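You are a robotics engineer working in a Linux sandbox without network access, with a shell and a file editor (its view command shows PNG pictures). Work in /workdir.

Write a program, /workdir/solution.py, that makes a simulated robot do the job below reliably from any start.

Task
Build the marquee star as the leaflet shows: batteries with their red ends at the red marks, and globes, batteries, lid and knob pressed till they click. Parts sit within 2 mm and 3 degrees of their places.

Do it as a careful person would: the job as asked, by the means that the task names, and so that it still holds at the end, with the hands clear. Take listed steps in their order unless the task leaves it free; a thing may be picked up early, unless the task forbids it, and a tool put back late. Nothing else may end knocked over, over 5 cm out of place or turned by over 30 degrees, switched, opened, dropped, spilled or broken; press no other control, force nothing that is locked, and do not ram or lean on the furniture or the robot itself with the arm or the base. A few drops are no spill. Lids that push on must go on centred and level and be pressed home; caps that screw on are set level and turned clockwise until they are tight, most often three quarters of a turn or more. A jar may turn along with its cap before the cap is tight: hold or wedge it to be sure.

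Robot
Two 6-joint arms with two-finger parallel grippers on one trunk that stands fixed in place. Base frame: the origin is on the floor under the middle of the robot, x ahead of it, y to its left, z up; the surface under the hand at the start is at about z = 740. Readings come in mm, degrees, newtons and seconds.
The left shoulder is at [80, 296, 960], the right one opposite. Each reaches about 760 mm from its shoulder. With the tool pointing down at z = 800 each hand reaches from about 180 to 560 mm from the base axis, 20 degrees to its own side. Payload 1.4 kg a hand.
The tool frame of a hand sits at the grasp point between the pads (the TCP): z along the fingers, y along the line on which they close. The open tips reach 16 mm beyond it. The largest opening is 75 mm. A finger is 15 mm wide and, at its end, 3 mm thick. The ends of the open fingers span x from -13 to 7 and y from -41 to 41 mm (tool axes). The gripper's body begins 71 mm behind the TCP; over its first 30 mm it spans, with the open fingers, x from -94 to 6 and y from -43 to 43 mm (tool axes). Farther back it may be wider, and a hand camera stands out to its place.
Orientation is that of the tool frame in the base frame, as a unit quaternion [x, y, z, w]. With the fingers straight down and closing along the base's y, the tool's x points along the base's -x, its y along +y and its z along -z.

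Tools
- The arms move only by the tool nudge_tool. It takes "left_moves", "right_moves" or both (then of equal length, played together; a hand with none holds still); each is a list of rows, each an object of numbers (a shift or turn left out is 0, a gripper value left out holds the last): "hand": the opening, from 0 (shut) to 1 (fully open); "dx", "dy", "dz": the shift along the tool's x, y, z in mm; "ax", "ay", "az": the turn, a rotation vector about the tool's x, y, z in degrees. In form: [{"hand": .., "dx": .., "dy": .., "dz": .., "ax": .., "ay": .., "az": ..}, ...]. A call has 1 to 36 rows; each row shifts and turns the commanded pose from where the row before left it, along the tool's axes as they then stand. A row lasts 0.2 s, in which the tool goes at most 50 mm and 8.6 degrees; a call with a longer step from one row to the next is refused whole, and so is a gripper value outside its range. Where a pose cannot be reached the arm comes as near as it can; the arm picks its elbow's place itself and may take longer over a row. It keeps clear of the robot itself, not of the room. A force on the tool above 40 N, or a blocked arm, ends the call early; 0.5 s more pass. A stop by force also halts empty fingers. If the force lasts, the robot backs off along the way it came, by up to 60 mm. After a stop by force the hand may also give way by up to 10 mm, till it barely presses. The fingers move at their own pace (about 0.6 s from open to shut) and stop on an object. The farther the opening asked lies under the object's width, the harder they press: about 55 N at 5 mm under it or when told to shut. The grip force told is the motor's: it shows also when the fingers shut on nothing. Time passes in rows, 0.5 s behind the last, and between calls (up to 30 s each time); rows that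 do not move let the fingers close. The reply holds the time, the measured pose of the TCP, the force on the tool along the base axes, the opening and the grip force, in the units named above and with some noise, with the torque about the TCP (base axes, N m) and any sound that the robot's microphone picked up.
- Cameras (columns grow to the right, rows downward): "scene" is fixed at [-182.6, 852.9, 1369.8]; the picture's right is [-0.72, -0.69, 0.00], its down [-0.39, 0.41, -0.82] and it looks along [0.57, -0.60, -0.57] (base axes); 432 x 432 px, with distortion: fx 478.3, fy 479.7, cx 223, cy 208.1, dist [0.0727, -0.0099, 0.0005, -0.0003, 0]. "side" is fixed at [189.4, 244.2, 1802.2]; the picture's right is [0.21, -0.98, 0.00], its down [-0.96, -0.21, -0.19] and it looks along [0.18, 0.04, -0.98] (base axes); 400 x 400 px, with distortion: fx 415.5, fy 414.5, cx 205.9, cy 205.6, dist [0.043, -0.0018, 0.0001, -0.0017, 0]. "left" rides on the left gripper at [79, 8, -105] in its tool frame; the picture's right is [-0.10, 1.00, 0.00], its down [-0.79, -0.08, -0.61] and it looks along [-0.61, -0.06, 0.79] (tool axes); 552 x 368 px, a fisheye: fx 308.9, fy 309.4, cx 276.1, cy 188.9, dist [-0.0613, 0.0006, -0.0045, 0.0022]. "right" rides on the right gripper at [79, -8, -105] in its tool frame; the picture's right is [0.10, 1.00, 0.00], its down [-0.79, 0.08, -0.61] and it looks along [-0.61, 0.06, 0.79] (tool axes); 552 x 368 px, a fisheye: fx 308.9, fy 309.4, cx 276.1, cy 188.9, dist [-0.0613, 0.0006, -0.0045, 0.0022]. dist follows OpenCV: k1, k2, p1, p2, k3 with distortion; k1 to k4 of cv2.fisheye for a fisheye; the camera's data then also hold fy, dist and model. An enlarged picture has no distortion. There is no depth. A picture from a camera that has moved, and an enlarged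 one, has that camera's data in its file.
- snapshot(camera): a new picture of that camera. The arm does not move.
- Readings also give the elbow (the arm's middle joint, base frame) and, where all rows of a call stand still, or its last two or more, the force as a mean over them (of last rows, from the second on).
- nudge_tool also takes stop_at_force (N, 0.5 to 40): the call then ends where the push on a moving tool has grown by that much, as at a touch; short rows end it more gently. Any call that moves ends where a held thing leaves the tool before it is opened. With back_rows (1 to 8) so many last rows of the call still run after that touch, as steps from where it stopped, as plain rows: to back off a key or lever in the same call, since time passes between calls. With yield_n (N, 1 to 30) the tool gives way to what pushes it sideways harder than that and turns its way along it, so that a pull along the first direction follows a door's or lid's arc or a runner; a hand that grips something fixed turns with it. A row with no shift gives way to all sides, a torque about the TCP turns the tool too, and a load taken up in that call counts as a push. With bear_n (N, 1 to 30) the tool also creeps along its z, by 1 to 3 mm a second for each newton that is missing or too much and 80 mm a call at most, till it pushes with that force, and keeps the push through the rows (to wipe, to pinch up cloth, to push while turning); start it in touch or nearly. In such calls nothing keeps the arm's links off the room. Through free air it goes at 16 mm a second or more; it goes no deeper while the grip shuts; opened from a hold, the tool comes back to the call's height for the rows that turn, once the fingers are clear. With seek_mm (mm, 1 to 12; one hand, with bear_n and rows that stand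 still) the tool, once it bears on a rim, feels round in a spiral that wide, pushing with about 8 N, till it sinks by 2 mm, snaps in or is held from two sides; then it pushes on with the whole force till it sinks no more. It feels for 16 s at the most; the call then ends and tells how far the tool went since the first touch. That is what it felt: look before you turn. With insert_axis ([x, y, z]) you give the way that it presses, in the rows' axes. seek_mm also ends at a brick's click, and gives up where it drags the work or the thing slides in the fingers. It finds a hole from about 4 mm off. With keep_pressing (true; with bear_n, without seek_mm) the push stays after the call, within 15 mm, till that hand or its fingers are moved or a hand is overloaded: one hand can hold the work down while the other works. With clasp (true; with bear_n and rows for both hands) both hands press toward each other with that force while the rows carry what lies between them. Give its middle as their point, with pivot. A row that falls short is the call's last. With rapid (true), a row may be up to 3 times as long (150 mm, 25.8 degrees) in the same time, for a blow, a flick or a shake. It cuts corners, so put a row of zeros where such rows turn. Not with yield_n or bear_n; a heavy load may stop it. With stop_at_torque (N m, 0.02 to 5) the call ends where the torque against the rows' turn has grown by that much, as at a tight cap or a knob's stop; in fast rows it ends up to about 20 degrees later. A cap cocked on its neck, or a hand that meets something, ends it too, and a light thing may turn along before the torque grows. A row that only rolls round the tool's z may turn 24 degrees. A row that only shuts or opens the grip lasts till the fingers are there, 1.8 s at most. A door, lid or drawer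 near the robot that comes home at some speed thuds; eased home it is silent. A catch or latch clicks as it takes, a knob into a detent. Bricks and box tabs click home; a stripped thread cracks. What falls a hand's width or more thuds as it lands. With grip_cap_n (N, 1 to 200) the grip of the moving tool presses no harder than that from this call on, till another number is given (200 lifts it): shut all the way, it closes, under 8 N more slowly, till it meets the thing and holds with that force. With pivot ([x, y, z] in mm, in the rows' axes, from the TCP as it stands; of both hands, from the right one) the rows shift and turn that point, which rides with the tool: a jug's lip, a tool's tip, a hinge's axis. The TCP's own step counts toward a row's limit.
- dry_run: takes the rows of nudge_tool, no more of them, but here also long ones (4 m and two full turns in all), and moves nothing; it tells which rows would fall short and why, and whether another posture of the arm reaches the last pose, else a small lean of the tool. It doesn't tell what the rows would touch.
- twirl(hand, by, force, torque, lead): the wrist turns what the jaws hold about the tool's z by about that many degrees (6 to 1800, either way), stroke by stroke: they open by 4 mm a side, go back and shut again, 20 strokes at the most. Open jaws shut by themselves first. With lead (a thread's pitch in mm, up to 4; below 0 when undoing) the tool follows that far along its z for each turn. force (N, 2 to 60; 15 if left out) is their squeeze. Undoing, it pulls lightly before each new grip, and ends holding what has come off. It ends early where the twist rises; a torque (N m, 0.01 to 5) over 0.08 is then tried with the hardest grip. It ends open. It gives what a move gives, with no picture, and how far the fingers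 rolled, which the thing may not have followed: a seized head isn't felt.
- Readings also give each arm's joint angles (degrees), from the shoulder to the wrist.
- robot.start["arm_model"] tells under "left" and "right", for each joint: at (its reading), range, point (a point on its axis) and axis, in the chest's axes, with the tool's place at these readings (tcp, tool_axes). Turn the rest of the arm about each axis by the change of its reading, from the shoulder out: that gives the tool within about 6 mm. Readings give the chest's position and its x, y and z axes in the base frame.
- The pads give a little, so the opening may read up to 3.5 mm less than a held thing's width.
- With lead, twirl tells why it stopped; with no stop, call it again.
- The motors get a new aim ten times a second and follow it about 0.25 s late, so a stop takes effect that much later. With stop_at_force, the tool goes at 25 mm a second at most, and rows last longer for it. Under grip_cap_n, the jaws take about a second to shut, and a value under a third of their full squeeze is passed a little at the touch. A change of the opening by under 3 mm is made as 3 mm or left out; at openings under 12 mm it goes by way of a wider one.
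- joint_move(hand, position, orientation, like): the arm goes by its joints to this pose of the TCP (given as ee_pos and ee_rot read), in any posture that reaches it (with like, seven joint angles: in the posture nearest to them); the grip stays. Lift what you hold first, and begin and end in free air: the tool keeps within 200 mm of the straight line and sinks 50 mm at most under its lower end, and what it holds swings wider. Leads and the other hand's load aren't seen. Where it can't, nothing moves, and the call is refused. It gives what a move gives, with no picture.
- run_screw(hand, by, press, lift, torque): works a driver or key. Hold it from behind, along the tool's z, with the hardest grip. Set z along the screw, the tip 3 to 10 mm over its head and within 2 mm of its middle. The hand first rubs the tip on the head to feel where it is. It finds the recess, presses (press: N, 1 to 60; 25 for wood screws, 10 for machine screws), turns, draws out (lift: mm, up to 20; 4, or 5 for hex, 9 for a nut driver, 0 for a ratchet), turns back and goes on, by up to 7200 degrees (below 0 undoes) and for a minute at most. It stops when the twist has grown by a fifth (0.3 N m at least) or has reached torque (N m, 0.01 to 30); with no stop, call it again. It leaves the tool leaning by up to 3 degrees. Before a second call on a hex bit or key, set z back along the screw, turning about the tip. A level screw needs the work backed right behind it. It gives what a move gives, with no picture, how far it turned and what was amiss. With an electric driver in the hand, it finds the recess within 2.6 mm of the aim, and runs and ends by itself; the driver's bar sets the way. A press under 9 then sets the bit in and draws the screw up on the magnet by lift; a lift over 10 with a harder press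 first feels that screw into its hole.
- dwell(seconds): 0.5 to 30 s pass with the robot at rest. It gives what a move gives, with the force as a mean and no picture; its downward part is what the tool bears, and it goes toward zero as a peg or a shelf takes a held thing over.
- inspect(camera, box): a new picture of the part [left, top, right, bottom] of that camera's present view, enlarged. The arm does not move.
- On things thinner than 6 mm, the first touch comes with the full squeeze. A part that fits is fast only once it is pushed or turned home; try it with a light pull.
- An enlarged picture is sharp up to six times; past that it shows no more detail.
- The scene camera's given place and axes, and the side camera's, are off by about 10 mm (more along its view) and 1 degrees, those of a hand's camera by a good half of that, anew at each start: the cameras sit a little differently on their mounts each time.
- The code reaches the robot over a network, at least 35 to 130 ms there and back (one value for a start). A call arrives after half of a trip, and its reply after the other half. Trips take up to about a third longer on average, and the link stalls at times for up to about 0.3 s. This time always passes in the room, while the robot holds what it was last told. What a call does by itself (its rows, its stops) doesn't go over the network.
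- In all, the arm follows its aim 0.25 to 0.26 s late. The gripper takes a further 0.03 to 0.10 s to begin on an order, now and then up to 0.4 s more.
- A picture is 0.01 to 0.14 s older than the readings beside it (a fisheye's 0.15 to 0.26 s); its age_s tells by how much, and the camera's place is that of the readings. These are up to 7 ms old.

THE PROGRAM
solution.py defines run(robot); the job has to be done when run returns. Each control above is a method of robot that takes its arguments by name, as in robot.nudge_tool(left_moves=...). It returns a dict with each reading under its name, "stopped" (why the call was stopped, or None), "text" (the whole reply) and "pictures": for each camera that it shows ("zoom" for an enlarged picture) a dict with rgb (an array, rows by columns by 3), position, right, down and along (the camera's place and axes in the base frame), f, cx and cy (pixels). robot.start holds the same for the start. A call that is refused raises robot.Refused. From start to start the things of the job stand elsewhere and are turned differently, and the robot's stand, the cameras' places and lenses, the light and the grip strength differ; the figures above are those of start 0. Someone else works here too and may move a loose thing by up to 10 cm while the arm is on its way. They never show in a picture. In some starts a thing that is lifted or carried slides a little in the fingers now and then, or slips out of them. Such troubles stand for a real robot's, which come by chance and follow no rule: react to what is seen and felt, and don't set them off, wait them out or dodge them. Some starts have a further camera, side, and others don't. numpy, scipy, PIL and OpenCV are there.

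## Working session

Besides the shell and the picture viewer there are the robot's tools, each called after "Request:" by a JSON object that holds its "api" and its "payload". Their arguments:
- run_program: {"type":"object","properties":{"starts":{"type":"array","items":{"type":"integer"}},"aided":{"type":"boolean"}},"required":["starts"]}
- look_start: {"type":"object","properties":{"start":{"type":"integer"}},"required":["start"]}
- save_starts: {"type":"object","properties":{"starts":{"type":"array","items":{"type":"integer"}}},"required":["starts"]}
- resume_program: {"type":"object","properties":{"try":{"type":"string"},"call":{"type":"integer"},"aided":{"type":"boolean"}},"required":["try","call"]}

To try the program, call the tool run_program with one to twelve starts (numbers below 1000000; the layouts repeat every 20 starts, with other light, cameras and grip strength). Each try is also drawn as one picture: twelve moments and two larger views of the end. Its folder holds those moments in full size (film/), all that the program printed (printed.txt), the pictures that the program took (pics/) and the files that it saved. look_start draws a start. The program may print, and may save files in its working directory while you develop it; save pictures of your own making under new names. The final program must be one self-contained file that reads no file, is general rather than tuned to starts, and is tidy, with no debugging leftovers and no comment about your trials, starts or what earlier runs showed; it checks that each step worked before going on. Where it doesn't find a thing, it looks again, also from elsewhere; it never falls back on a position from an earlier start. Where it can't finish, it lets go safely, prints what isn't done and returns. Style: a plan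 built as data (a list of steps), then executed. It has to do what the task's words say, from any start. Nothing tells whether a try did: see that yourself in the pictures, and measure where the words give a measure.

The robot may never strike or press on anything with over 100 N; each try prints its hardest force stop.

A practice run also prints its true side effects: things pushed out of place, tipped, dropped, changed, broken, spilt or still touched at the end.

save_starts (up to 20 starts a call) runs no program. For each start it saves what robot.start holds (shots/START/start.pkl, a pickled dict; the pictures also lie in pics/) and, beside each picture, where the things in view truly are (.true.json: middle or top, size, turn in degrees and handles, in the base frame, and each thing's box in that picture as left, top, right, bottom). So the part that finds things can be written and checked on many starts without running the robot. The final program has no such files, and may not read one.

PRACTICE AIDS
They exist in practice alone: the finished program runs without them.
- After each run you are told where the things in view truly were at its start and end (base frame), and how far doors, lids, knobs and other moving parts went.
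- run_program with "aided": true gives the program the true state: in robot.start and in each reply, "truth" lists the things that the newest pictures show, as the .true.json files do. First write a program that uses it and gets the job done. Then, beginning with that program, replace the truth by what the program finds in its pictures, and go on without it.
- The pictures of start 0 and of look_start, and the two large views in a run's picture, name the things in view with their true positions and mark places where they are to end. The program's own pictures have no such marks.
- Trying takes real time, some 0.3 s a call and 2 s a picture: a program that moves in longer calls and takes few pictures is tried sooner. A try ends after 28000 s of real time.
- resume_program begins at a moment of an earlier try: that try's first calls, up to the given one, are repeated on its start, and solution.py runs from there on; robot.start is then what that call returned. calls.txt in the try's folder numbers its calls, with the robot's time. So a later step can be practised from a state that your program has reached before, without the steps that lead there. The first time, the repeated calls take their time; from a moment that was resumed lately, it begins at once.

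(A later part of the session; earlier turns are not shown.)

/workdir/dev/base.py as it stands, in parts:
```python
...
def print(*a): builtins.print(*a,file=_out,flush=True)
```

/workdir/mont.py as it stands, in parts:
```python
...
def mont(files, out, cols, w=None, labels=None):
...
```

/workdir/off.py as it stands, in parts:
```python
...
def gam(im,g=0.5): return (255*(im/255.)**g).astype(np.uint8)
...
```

```bash
cd /workdir; cat off_old.py mont.py t.py survey.py; cat dev/e5.py dev/e6.py dev/e3.py; ls runs; ls shots/0 shots/0/pics; python3 -c "
import json
d=json.load(open('shots/0/pics/'+sorted(__import__('os').listdir('shots/0/pics'))[-1]))
print(d)"
```

```text
import json,glob,pickle,os,time
exec(open('dev/base.py').read().split('import builtins')[0])
for f in ('m1_geom','m2_solids','m3_vision','shapes0'): exec(open(f'dev/{f}.py').read())
from mont import mont
def loadpic(f):
    d=json.load(open(f[:-4]+'.json')); d={k:(np.array(v) if isinstance(v,list) else v) for k,v in d.items()}
    d['rgb']=cv2.imread(f)[:,:,::-1].copy(); return d
def gam(im,g=0.5): return (255*(im/255.)**g).astype(np.uint8)
def lastrun(): return sorted(glob.glob('runs/*'))[-1]
def draw(view,fits,s=1.5,g=0.6):
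    im=cv2.resize(gam(view.rgb,g)[:,:,::-1],None,fx=s,fy=s,interpolation=cv2.INTER_CUBIC)
    for f in fits:
        if isinstance(f,Outline):
            for u in f.pixels: cv2.circle(im,tuple(np.int32((u+.5)*s*8-4)),8,(255,255,0),-1,cv2.LINE_AA,3)
        elif f.count:
            for u,g in zip(view.project(apply(f.place,f.outline.points)),f.good): cv2.circle(im,tuple(np.int32((u+.5)*s*8-4)),8,(0,255,0) if g else (0,0,255),-1,cv2.LINE_AA,3)
    return im
def runpics(d):
    log,st=pickle.load(open(d+'/log.pkl','rb'))
    fs=[f for f in sorted(glob.glob(d+'/pics/*.png')) if not os.path.basename(f).startswith('000_')]
    out=[]; last=st
    for name,kw,r,cmd in log:
        if 'left_ee_pos' in r: last=r
        if name in('inspect','snapshot'): out.append(dict(file=fs[len(out)],cam=kw['camera'],last=last,cmd=cmd))
    return out,st
def bary(solid,pts):
    """for each point: vertex pair and share"""
    V=solid.points; out=[]
    I,J=np.triu_indices(len(V),1); D=V[J]-V[I]; L=(D*D).sum(1)+1e-12
    for p in pts:
        s=np.clip(((p-V[I])*D).sum(1)/L,0,1); e=np.linalg.norm(V[I]+s[:,None]*D-p,axis=1)+1e-9*L
        k=np.argmin(e); out.append((I[k],J[k],s[k]))
    return np.array(out)
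def shapefit(items,make,g,free,soft=1.0):
    """items: list of (view, fit); one Gauss-Newton step on the shape with the poses eliminated"""
    S0=make(g); dS={k:make(dict(g,**{k:g[k]+0.01})) for k in free}
    H=np.eye(len(free))/soft**2*1.0; b=np.zeros(len(free)); rs=[]
    for v,f in items:
        o=f.outline; m=f.good; P=o.points[m]; own=o.owner[m]; n=o.normals[m]; tg=f.targets[m]
        res=lambda T,Q:((v.project(apply(T,Q))-tg)*n).sum(1)
        r=res(f.place,P); Jp=np.array([(res(f.place@twist(e,f.pivot),P)-r)/0.01 for e in 0.01*np.eye(6)]).T
        dP={k:np.zeros_like(P) for k in free}
        for i in np.unique(own):
            idx=np.flatnonzero(own==i)
            if isinstance(S0[i],Ball):
                for k in free: dP[k][idx]=P[idx]*(dS[k][i].radius/S0[i].radius-1)
                continue
            B=bary(S0[i],P[idx]); a=B[:,0].astype(int); c=B[:,1].astype(int); s=B[:,2:]
            for k in free:
                d=dS[k][i].points-S0[i].points; dP[k][idx]=d[a]*(1-s)+d[c]*s
        Js=np.array([(res(f.place,P+dP[k])-r)/0.01 for k in free]).T
        w=1/(1+(r/0.7)**2)/0.4**2/4
        A=Jp.T@(w[:,None]*Jp)+np.eye(6)*1e-3; Cx=Jp.T@(w[:,None]*Js)
        H+=Js.T@(w[:,None]*Js)-Cx.T@np.linalg.solve(A,Cx); b+=Js.T@(w*r)-Cx.T@np.linalg.solve(A,Jp.T@(w*r)); rs.append(r)
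    d=-np.linalg.solve(H,b); sd=np.sqrt(np.diag(np.linalg.inv(H))); rs=np.concatenate(rs)
    return dict(g,**{k:g[k]+x for k,x in zip(free,d)}),dict(zip(free,sd)),rs
def chain(h,q):
    s=SIDE[h]; P=[];A=[]
    p=np.array([60,-300*s,960.]); P.append(p);A.append(s*UP)
    R=rz(s*q[0]); p=p+R@[20,0,0]; P.append(p);A.append(R[:,1])
    R=R@ry(q[1]); p=p+R@[0,0,264]; P.append(p);A.append(R[:,1])
    R=R@ry(q[2]-90); p=p+R@[245,0,60]; P.append(p);A.append(R[:,1])
    R=R@ry(q[3]-90); p=p+R@[0,0,-74]; P.append(p);A.append(-s*R[:,0])
    R=R@rx(-s*(q[4]-90)); P.append(p);A.append(-s*R[:,2])
    R=R@rz(-s*q[5])@DOWN
    return np.array(P),np.array(A),pose(p+R@[44,0,166.3],R)
def truth(s):
    th={}
    for f in glob.glob(f'shots/{s}/pics/*.true.json'):
        for x in json.load(open(f))['things']: th[(x['name'],tuple(x['centre']))]=x
    return list(th.values())
if os.path.exists('v/a.png'): os.remove('v/a.png')
import sys, cv2, numpy as np
def mont(files, out, cols, w=None, labels=None):
    ims=[cv2.imread(f) if isinstance(f,str) else f for f in files]
    if w: ims=[cv2.resize(i,(w,int(i.shape[0]*w/i.shape[1])),interpolation=cv2.INTER_AREA if w<i.shape[1] else cv2.INTER_CUBIC) for i in ims]
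    H=max(i.shape[0] for i in ims); W=max(i.shape[1] for i in ims)
    rows=(len(ims)+cols-1)//cols
    M=np.zeros((rows*H,cols*W,3),np.uint8)
    for k,i in enumerate(ims):
        r,c=divmod(k,cols); M[r*H:r*H+i.shape[0],c*W:c*W+i.shape[1]]=i
        lab=labels[k] if labels else (files[k].split('/')[-1][:-4] if isinstance(files[k],str) else str(k))
        cv2.putText(M,lab,(c*W+3,r*H+14),cv2.FONT_HERSHEY_SIMPLEX,0.5,(0,255,255),1,cv2.LINE_AA)
    cv2.imwrite(out,M)
if __name__=='__main__':
    mont(sys.argv[4:],sys.argv[1],int(sys.argv[2]),int(sys.argv[3]) or None)
exec(open('off.py').read())
K={'board':(backboard(),360,740,['table'],'star backboard'),'tray':(parts_tray(),180,740,['table'],'globe tray'),'liner':(liner(),72,769,['felt'],'glitter liner'),
'pink':([Ball(12,'pink')],0,758,['felt','table'],'pink globe'),'white':([Ball(12,'white')],0,758,['felt','table'],'white globe'),'battery':(battery(),360,760,['felt'],'battery'),'lid':(lid(),180,746,['felt'],'battery lid'),'knob':(knob(),0,746,['felt'],'dimmer knob'),
'leaflet':(leaflet(),360,740,['table'],'marquee leaflet'),'shirt':([block((-95,95),(-115,115),(0,42),'teal')],180,740,['table'],'folded teal t-shirt')}
for s in (1,5,7):
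    h='right'; st=pickle.load(open(f'shots/{s}/start.pkl','rb')); p=loadpic(f'shots/{s}/pics/000_{h}.png'); v=View(p); C=campose(p); T=rd(st,h)
    px=np.moveaxis(np.indices((92,138)),0,-1)[...,::-1].reshape(-1,2)*4+1.5
    hid=(cast([(b,inv(C)@q) for b,q in hand_bodies(T,75)],v.rays(px))>=0).reshape(92,138).astype(np.uint8); hid=cv2.resize(cv2.dilate(hid,np.ones((5,5))),(552,368))>0
    th=truth(s)
    for k,(S,per,fl,bd,name) in K.items():
        t0=time.time(); R=[r for b in bd for r in scan(v,C,S,per,fl,b,hid,4)]; R.sort(key=lambda r:-r[0])
        tt=[t for t in th if t['name']==name]
        print(s,k,'%.1fs'%(time.time()-t0),[f'{sc:.2f}:{P[0,3]:.0f},{P[1,3]:.0f},{heading(P[:3,0]):.0f}' for sc,P in R[:5]],'TRUE',[(*map(int,t['centre'][:2]),int(t['yaw'])) for t in tt])
import pickle, json, numpy as np, cv2
for s in range(20):
    d=pickle.load(open(f'shots/{s}/start.pkl','rb'))
    th={}
    for cam in ['scene','left','right','side']:
        try: t=json.load(open(f'shots/{s}/pics/000_{cam}.true.json'))
        except: continue
        for x in t['things']:
            th[(x['name'],tuple(x['centre']))]=x
    print('START',s,list(d['pictures']), d['left_ee_pos'], d['right_ee_pos'], d['pictures']['scene']['position'], d['chest position'])
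    for k,x in th.items():
        print('   ',x['name'],x['centre'],x['size'],x['yaw'],x['tilt'],x['foot_top_z'])
def run(robot):
    b=Bot(robot); t0=time.time()
    tr={t['name']:t for t in robot.start['truth']}
    C=np.array(tr['star backboard']['centre'])
    h='left'
    b.go('right',pose([260,-380,960],DOWN))
    # fingers against the table
    b.go(h,pose([C[0]-170,C[1]+140,800],rz(0)@DOWN),hold=2)
    for w in (1,0.6,0.33,0.1):
        b.call('nudge_tool',left_moves=[{'hand':w}]+[{'dx':0}]*4)
        b.call('inspect',camera=h,box=[150,110,370,330])
        if w==1: b.call('snapshot',camera=h)
    b.call('nudge_tool',left_moves=[{'hand':1}])
    T=pose(C+[-90,0,75],rz(-20)@ry(-10)@DOWN)
    b.go(h,T,hold=3)
    q0=ik(h,T); q=q0.copy()
    print('MARK',len(b.log))
    for j in range(6):
        for k in [1]*6+[-1]*12+[1]*8+[-2]:
            q[j]+=0.25*k
            b.go(h,fk(h,q),hold=1,quiet=True)
            if j in (0,4): zoom(b,h,C,120)
    print('MARK',len(b.log))
    # pressing on the table
    P=np.array([C[0]-40,C[1]+150,800.])
    b.go(h,pose(P+[0,0,30],DOWN),hand=0,hold=3)
    b.go(h,pose(P,DOWN),hold=3)
    for mode in ('stop','bear'):
        if mode=='stop':
            r=b.call('nudge_tool',left_moves=[{'dz':4}]*20,stop_at_force=6)
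        else:
            r=b.call('nudge_tool',left_moves=[{'dx':0}]*25,bear_n=15)
        print(r['text'][:900])
        for k in range(8):
            r=b.call('nudge_tool',left_moves=[{'dz':1.5},{'dx':0},{'dx':0}])
            print(r['left_ee_pos'],r['left_wrist_force'],r['stopped'])
            if r['stopped']: break
        for k in range(8):
            r=b.call('nudge_tool',left_moves=[{'dz':-4},{'dx':0},{'dx':0}])
            print(r['left_ee_pos'],r['left_wrist_force'],r['stopped'])
    print('end',time.time()-t0)
    b.save()
def path(b,h,qs,**kw):
    rows=[]
    for q in qs:
        T=fk(h,q); rows+=rows_between(b.cmd[h],T,n=1); b.cmd[h]=T
    return b.call('nudge_tool',**{h+'_moves':rows},**kw)
def run(robot):
    b=Bot(robot); t0=time.time()
    tr={t['name']:t for t in robot.start['truth']}
    C=np.array(tr['star backboard']['centre'])
    h='left'; rng=np.random.default_rng(1)
    b.go('right',pose([260,-380,960],DOWN))
    T=pose(C+[-30,0,65],rz(-20)@ry(-10)@DOWN)
    b.go(h,T,hold=3)
    D=np.array([.3,.75,.45,.45,.4,.4])
    for m in range(6):
        print('MARK',len(b.log))
        for k in range(9):
            Tt=T.copy(); Tt[:3,3]+=rng.uniform(-1.5,1.5,3); qt=ik(h,Tt)
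            U=Tt.copy(); U[2,3]+=10; s=np.sign(qt-ik(h,U)); s[[0,4,5]]=1
            if m<3:
                n=(2,4,9)[m]; q1=qt-s*(2*D+0.7)
                qs=[q1,q1]+[q1+(qt-q1)*(i+1)/n for i in range(n)]+[qt]*2
            elif m<5:
                qs=[qt+s*D*a for a in ([2.2,-2,1.8,-1.6,1.4,-1.2,1,-.8] if m==3 else [3,-3,2.7,-2.7,2.4,-2.4,2.1,-2.1,1.8,-1.8,1.5,-1.5,1.2,-1.2,.9,-.9]) for _ in range(2 if m==3 else 1)]+[qt]*2
            else:
                U[2,3]+=15; qu=ik(h,U); s2=s*np.array([1,0,0,0,1,1]); q1=qu-s2*(2*D+0.7)
                qs=[q1,q1,(q1+qu)/2,qu]+[qu+(qt-qu)*(i+1)/6 for i in range(6)]+[qt]*2
            path(b,h,qs)
            zoom(b,h,C,120)
    print('end',time.time()-t0)
    b.save()
def run(robot):
    b=Bot(robot); t0=time.time()
    def at(h,p,R=DOWN,**k):
        T=pose(p,R); print(ik(h,T),time.time()-t0); 
        if ok(h,T,1): b.go(h,T,**k); return True
    S=robot.start['pictures']['side']
    def shot(P,rad): b.call('inspect',camera='side',box=pinbox(S,P,rad)); print('pic',time.time()-t0)
    for h in ('left','right'):
        b.call('inspect',camera=h,box=[150,100,410,300])
    at('right',[250,-250,950])
    F=ry(-90)@DOWN
    at('left',[520,290,950],ry(-45)@DOWN)
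    at('left',[560,290,1000],F)
    shot([520,290,1000],60); shot([480,290,1000],150)
    at('left',[560,290,1000],F,hand=0.0,hold=4)
    shot([520,290,1000],60)
    at('left',[560,290,1000],F@rz(90),hand=0.3)
    shot([520,290,1000],60); shot([480,290,1000],150)
    at('left',[560,290,1000],F)
    # close view of the left fingers by the right camera
    at('left',[450,100,900],rz(-45)@ry(-45)@DOWN)
    at('left',[380,0,900],rz(-60)@ry(-80)@DOWN@rz(90))
    at('right',[360,-60,960],rz(30)@DOWN)
    zoom(b,'right',[375,10,900],50); b.call('snapshot',camera='right')
    at('left',[380,0,900],rz(-60)@ry(-80)@DOWN@rz(0))
    zoom(b,'right',[375,10,900],50)
    print('end',time.time()-t0)
    b.save()
002_start0
003_start0
004_start0
005_start0
006_start11
006_start19
006_start3
007_start0
007_start3
008_start0
008_start3
shots/0:
pics
start.pkl

shots/0/pics:
000_left.json
000_left.png
000_left.true.json
000_right.json
000_right.png
000_right.true.json
000_scene.json
000_scene.png
000_scene.true.json
000_side.json
000_side.png
000_side.true.json
{'time_s': 0.0, 'things': [{'name': 'star backboard', 'centre': [445.0, 291.0, 751.0], 'size': [206.0, 268.0, 22.0], 'yaw': -96.0, 'tilt': 0, 'foot_top_z': [740.0, 762.0], 'box': [174, 137, 255, 228]}, {'name': 'glitter liner', 'centre': [444.0, 577.0, 775.0], 'size': [189.0, 180.0, 19.0], 'yaw': -83.0, 'tilt': 0, 'foot_top_z': [766.0, 785.0], 'box': [66, 125, 138, 194]}, {'name': 'star rim', 'centre': [445.0, 577.0, 759.0], 'size': [205.0, 195.0, 26.0], 'yaw': -83.0, 'tilt': 0, 'foot_top_z': [746.0, 772.0], 'box': [62, 122, 142, 198]}, {'name': 'white globe', 'centre': [502.0, 121.0, 758.0], 'size': [25.0, 24.0, 30.0], 'yaw': 145.0, 'tilt': 90, 'foot_top_z': [746.0, 770.0], 'box': [273, 169, 285, 181]}, {'name': 'pink globe', 'centre':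 [514.0, 41.0, 758.0], 'size': [25.0, 24.0, 30.0], 'yaw': -167.0, 'tilt': 90, 'foot_top_z': [746.0, 770.0], 'box': [304, 171, 317, 181]}, {'name': 'white globe', 'centre': [557.0, -65.0, 758.0], 'size': [25.0, 24.0, 30.0], 'yaw': -52.0, 'tilt': 95, 'foot_top_z': [745.0, 772.0], 'box': [348, 162, 360, 174]}, {'name': 'white globe', 'centre': [472.0, 50.0, 761.0], 'size': [25.0, 24.0, 30.0], 'yaw': -89.0, 'tilt': 0, 'foot_top_z': [746.0, 775.0], 'box': [299, 186, 309, 195]}, {'name': 'pink globe', 'centre': [454.0, -2.0, 758.0], 'size': [25.0, 24.0, 30.0], 'yaw': 62.0, 'tilt': 90, 'foot_top_z': [746.0, 770.0], 'box': [316, 196, 329, 208]}, {'name': 'battery', 'centre': [333.0, 72.0, 760.0], 'size': [50.0, 14.0, 14.0], 'yaw': -89.0, 'tilt': 9, 'foot_top_z': [752.0, 768.0], 'box': [276, 238, 297, 247]}, {'name': 'battery', 'centre': [377.0, 73.0, 760.0], 'size': [50.0, 14.0, 14.0], 'yaw': -89.0, 'tilt': 9, 'foot_top_z': [752.0, 768.0], 'box': [278, 220, 299, 229]}, {'name': 'battery', 'centre': [421.0, 74.0, 760.0], 'size': [50.0, 14.0, 14.0], 'yaw': -89.0, 'tilt': 9, 'foot_top_z': [752.0, 768.0], 'box': [281, 204, 302, 212]}, {'name': 'battery lid', 'centre': [356.0, -42.0, 755.0], 'size': [70.0, 57.0, 18.0], 'yaw': -89.0, 'tilt': 0, 'foot_top_z': [746.0, 764.0], 'box': [317, 229, 339, 255]}, {'name': 'dimmer knob', 'centre': [408.0, -34.0, 754.0], 'size': [18.0, 18.0, 16.0], 'yaw': -69.0, 'tilt': 0, 'foot_top_z': [746.0, 762.0], 'box': [328, 218, 336, 226]}, {'name': 'globe tray', 'centre': [433.0, 14.0, 749.0], 'size': [260.0, 280.0, 18.0], 'yaw': -89.0, 'tilt': 0, 'foot_top_z': [740.0, 758.0], 'box': [255, 149, 372, 272]}, {'name': 'star tray', 'centre': [439.0, 577.0, 753.0], 'size': [260.0, 280.0, 26.0], 'yaw': -83.0, 'tilt': 0, 'foot_top_z': [740.0, 766.0], 'box': [43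, 108, 158, 220]}, {'name': 'marquee leaflet', 'centre': [713.0, 282.0, 873.0], 'size': [420.0, 193.0, 265.0], 'yaw': -92.0, 'tilt': 0, 'foot_top_z': [740.0, 1005.0], 'box': [149, -1, 346, 141]}]}
```

View /workdir/start0/pics/000_side.png

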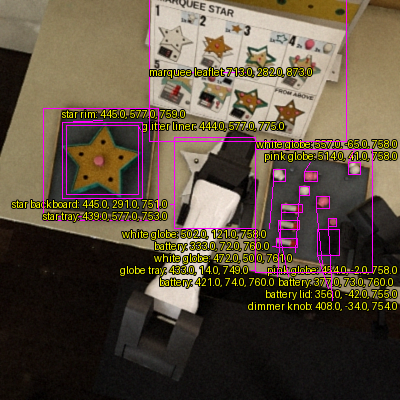

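View /workdir/start0/pics/000_right.png

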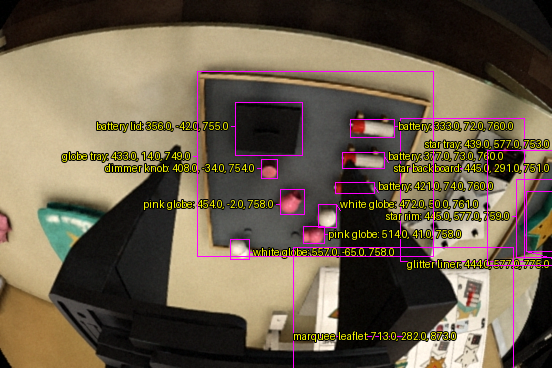

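```bash
cd /workdir; for d in runs/*; do echo $d $(ls $d/pics/*.png | wc -l); done; cat dev/e1.py dev/e2.py dev/e4.py; ls v; python3 -c "
import pickle
d=pickle.load(open('cal1.pkl','rb')); print(type(d), len(d)); 
x=d[list(d)[0]] if isinstance(d,dict) else d[0]
print(type(x)); print(str(x)[:1500])"
```

```text
runs/002_start0 11
runs/003_start0 13
runs/004_start0 20
runs/005_start0 14
runs/006_start11 48
runs/006_start19 48
runs/006_start3 48
runs/007_start0 63
runs/007_start3 63
runs/008_start0 58
runs/008_start3 58
def run(robot):
    b=Bot(robot)
    T=b.cmd['left'].copy()
    r=b.go('left',T); print(r['text']); print(r.keys())
    r=b.go('left',T)
    T=pose([350,290,900],DOWN); b.go('left',T); b.go('left',T); 
    r=b.call('snapshot',camera='left'); print(r['text'], r.keys())
    for d in [(2,0,0)]*5+[(-2,0,0)]*8+[(0,2,0)]*5+[(0,-2,0)]*8+[(0,0,2)]*6+[(0,0,-2)]*9:
        T[:3,3]+=d; b.go('left',T)
    r=b.call('dry_run',left_moves=[dict(dx=-400.)]); print(r['text'])
    # leaflet
    for box in ([145,0,215,70],[195,10,265,80],[240,15,310,85],[275,20,345,90],[145,50,215,120],[190,60,260,130],[230,65,300,135],[260,75,330,145]):
        b.call('inspect',camera='side',box=box)
    b.save()
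def run(robot):
    b=Bot(robot)
    for h in ('left','right'): print(ik(h,b.cmd[h]),joints(robot.start,h))
    def at(h,p,R=DOWN,**k):
        T=pose(p,R); print(ik(h,T)); 
        if ok(h,T,1): b.go(h,T,**k); return True
    at('left',[345,305,830]); zoom(b,'left',[345,315,755],55); zoom(b,'left',[345,250,755],20)
    at('left',[345,315,795]); zoom(b,'left',[345,315,755],50)
    at('left',[345,250,790]); zoom(b,'left',[345,250,755],15)
    at('left',[345,250,830])
    at('left',[350,315,830],rz(80)@DOWN); zoom(b,'left',[345,315,755],50)
    at('left',[350,315,830],rz(-80)@DOWN); zoom(b,'left',[345,315,755],50)
    at('left',[440,290,830]); zoom(b,'left',[430,290,755],50)
    at('left',[430,320,790]); zoom(b,'left',[430,318,755],15)
    at('left',[430,320,850])
    at('left',[400,560,880]); zoom(b,'left',[444,577,770],110)
    at('left',[400,560,830]); zoom(b,'left',[420,577,770],50)
    at('left',[350,450,950])
    at('right',[350,-42,820],rz(40)@DOWN); zoom(b,'right',[356,-42,755],50); zoom(b,'right',[408,-34,755],20)
    at('right',[410,-20,800],rz(40)@DOWN); zoom(b,'right',[408,-34,755],15); zoom(b,'right',[454,-2,758],20)
    at('right',[333,72,800],rz(20)@DOWN); zoom(b,'right',[333,72,760],40)
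    at('right',[333,72,800],rz(100)@DOWN); zoom(b,'right',[333,72,760],40)
    at('right',[333,72,900],rz(40)@DOWN)
    b.save()
def run(robot):
    b=Bot(robot); t0=time.time(); print('T0',t0)
    tr={t['name']:t for t in robot.start['truth']}
    C=np.array(tr['star backboard']['centre'])
    rng=np.random.default_rng(int(C[0]))
    b.go('right',pose([260,-380,960],DOWN))
    for h in ('left','right'):
        if h=='right': b.go('left',pose([260,400,960],DOWN))
        n=0; cands=[]
        while len(cands)<18:
            yaw=(-20 if h=='left' else 35)+rng.uniform(-80,80)
            R=rz(yaw)@rv([rng.uniform(-25,25),rng.uniform(-35,20),0])@DOWN
            p=C+[rng.uniform(-190,60),rng.uniform(-130,130),rng.uniform(75,170)]
            T=pose(p,R)
            if not ok(h,T,5): continue
            cam=p+R@[79,0,-105]; al=R@[-0.61,0,0.79]; d=C-cam
            if d@al/np.linalg.norm(d)<0.93: continue
            if (p+R@[-94,0,-44])[0]>C[0]+130 or min((p+R@np.array(v))[2] for v in([-94,0,-44],[100,0,-100]))<810: continue
            cands.append(T)
        while cands:
            k=int(np.argmin([np.linalg.norm(Rot.from_matrix(T[:3,:3].T@b.cmd[h][:3,:3]).as_rotvec())+np.linalg.norm(T[:3,3]-b.cmd[h][:3,3])/300 for T in cands]))
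            T=cands.pop(k)
            b.go(h,T,hold=1,step=45,turn=8.4)
            zoom(b,h,C,150)
            if len(cands) in (3,9): zoom(b,h,C,150); b.call('snapshot',camera=h)
    print('end',time.time()-t0)
    b.save()
004_start0.png
005_start0.png
b.png
left.png
scene.png
side.png
<class 'tuple'> 2
<class 'dict'>
{'oR': 108.3, 'orr': 57.399339270553405, 'pz': 0.06367096669117384, 'pR': 99.71780359935423, 'pr': 52.88386004610917, 'padz': 6.393051006721906, 'sR': 53.93496897673178, 'sr': 5.818651311836084, 'sz1': 14.791236343246569, 'sr2': 4.677486644630943, 'sz2': 16.786508978009195, 'lr': 2.264560902295669, 'lz': 19.174715541570716, 'px0': -55.92976150971916, 'px1': 63.97419685544381, 'py0': -159.78820333973385, 'bx': -14.00121315102624, 'by': -126.84826218593938, 'bw': 34.85691026959722, 'bh': 28.360040094607655, 'bz': 10.96072807324446, 'fz': 2.654094636848904, 'iw': 25.94518186490112, 'ih': 25.486068667103584, 'pitch': 18.004686613963788, 'dz': 13.0, 'm0': -6.0633880584394175, 'm1': 6.1928210337443765, 'mh': 5.210842755867879, 'plx': 0.08470815599057539, 'pll': 3.107044817499259, 'plw': 0.6080636373022845, 'mix': -30.391753702900314, 'kx': 45.85383611580983, 'ky': -126.79057271376597, 'kr': 7.880991513026357, 'kz': 6.210004249203018}
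```

```bash
cd /workdir; python3 mont.py v/a.png 4 400 $(ls runs/003_start0/pics/*.png | grep -v 000_ | head -16); python3 mont.py v/b.png 4 400 $(ls runs/002_start0/pics/*.png | head -16)
```

```text
(no output)
```

View /workdir/v/b.png

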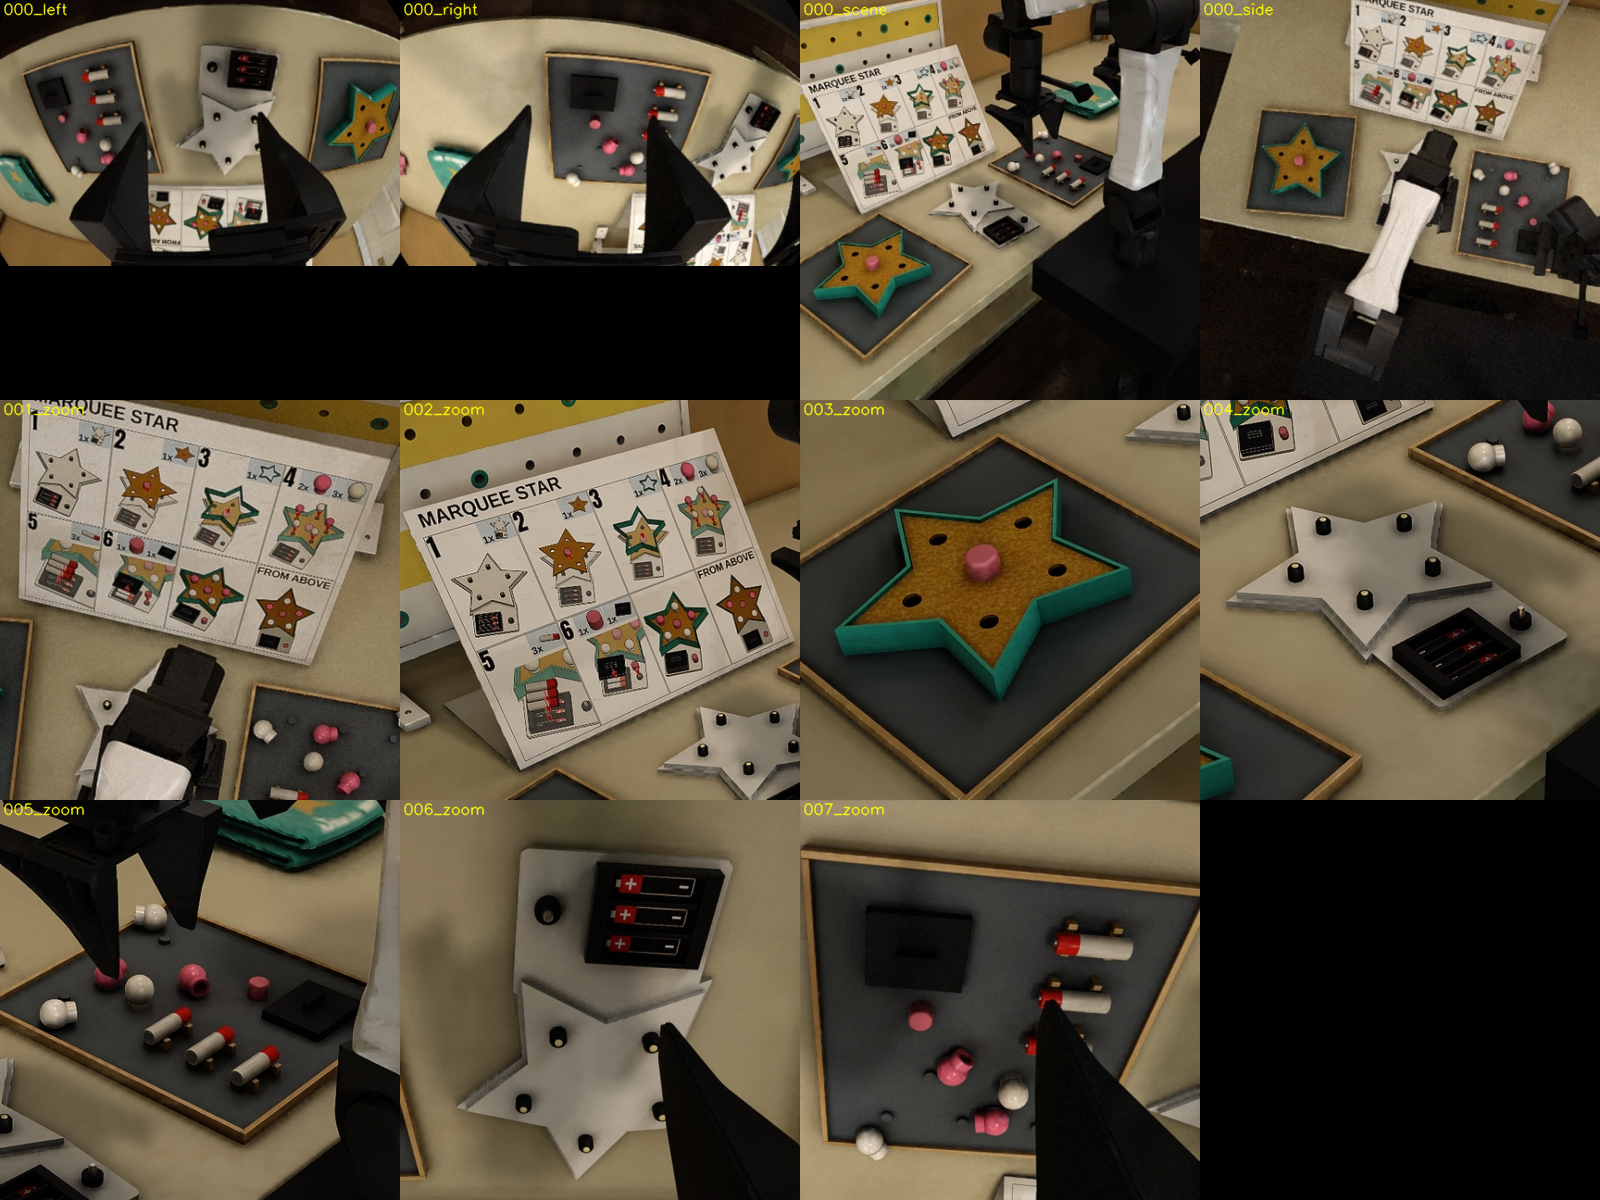

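```bash
cd /workdir; python3 - <<'E'
exec(open('off.py').read())
fs=[f for f in sorted(glob.glob('runs/004_start0/pics/*.png')) if '000_' not in f]
mont([gam(cv2.imread(f),0.7) for f in fs],'v/a.png',4,450)
E
```

```text
(no output)
```

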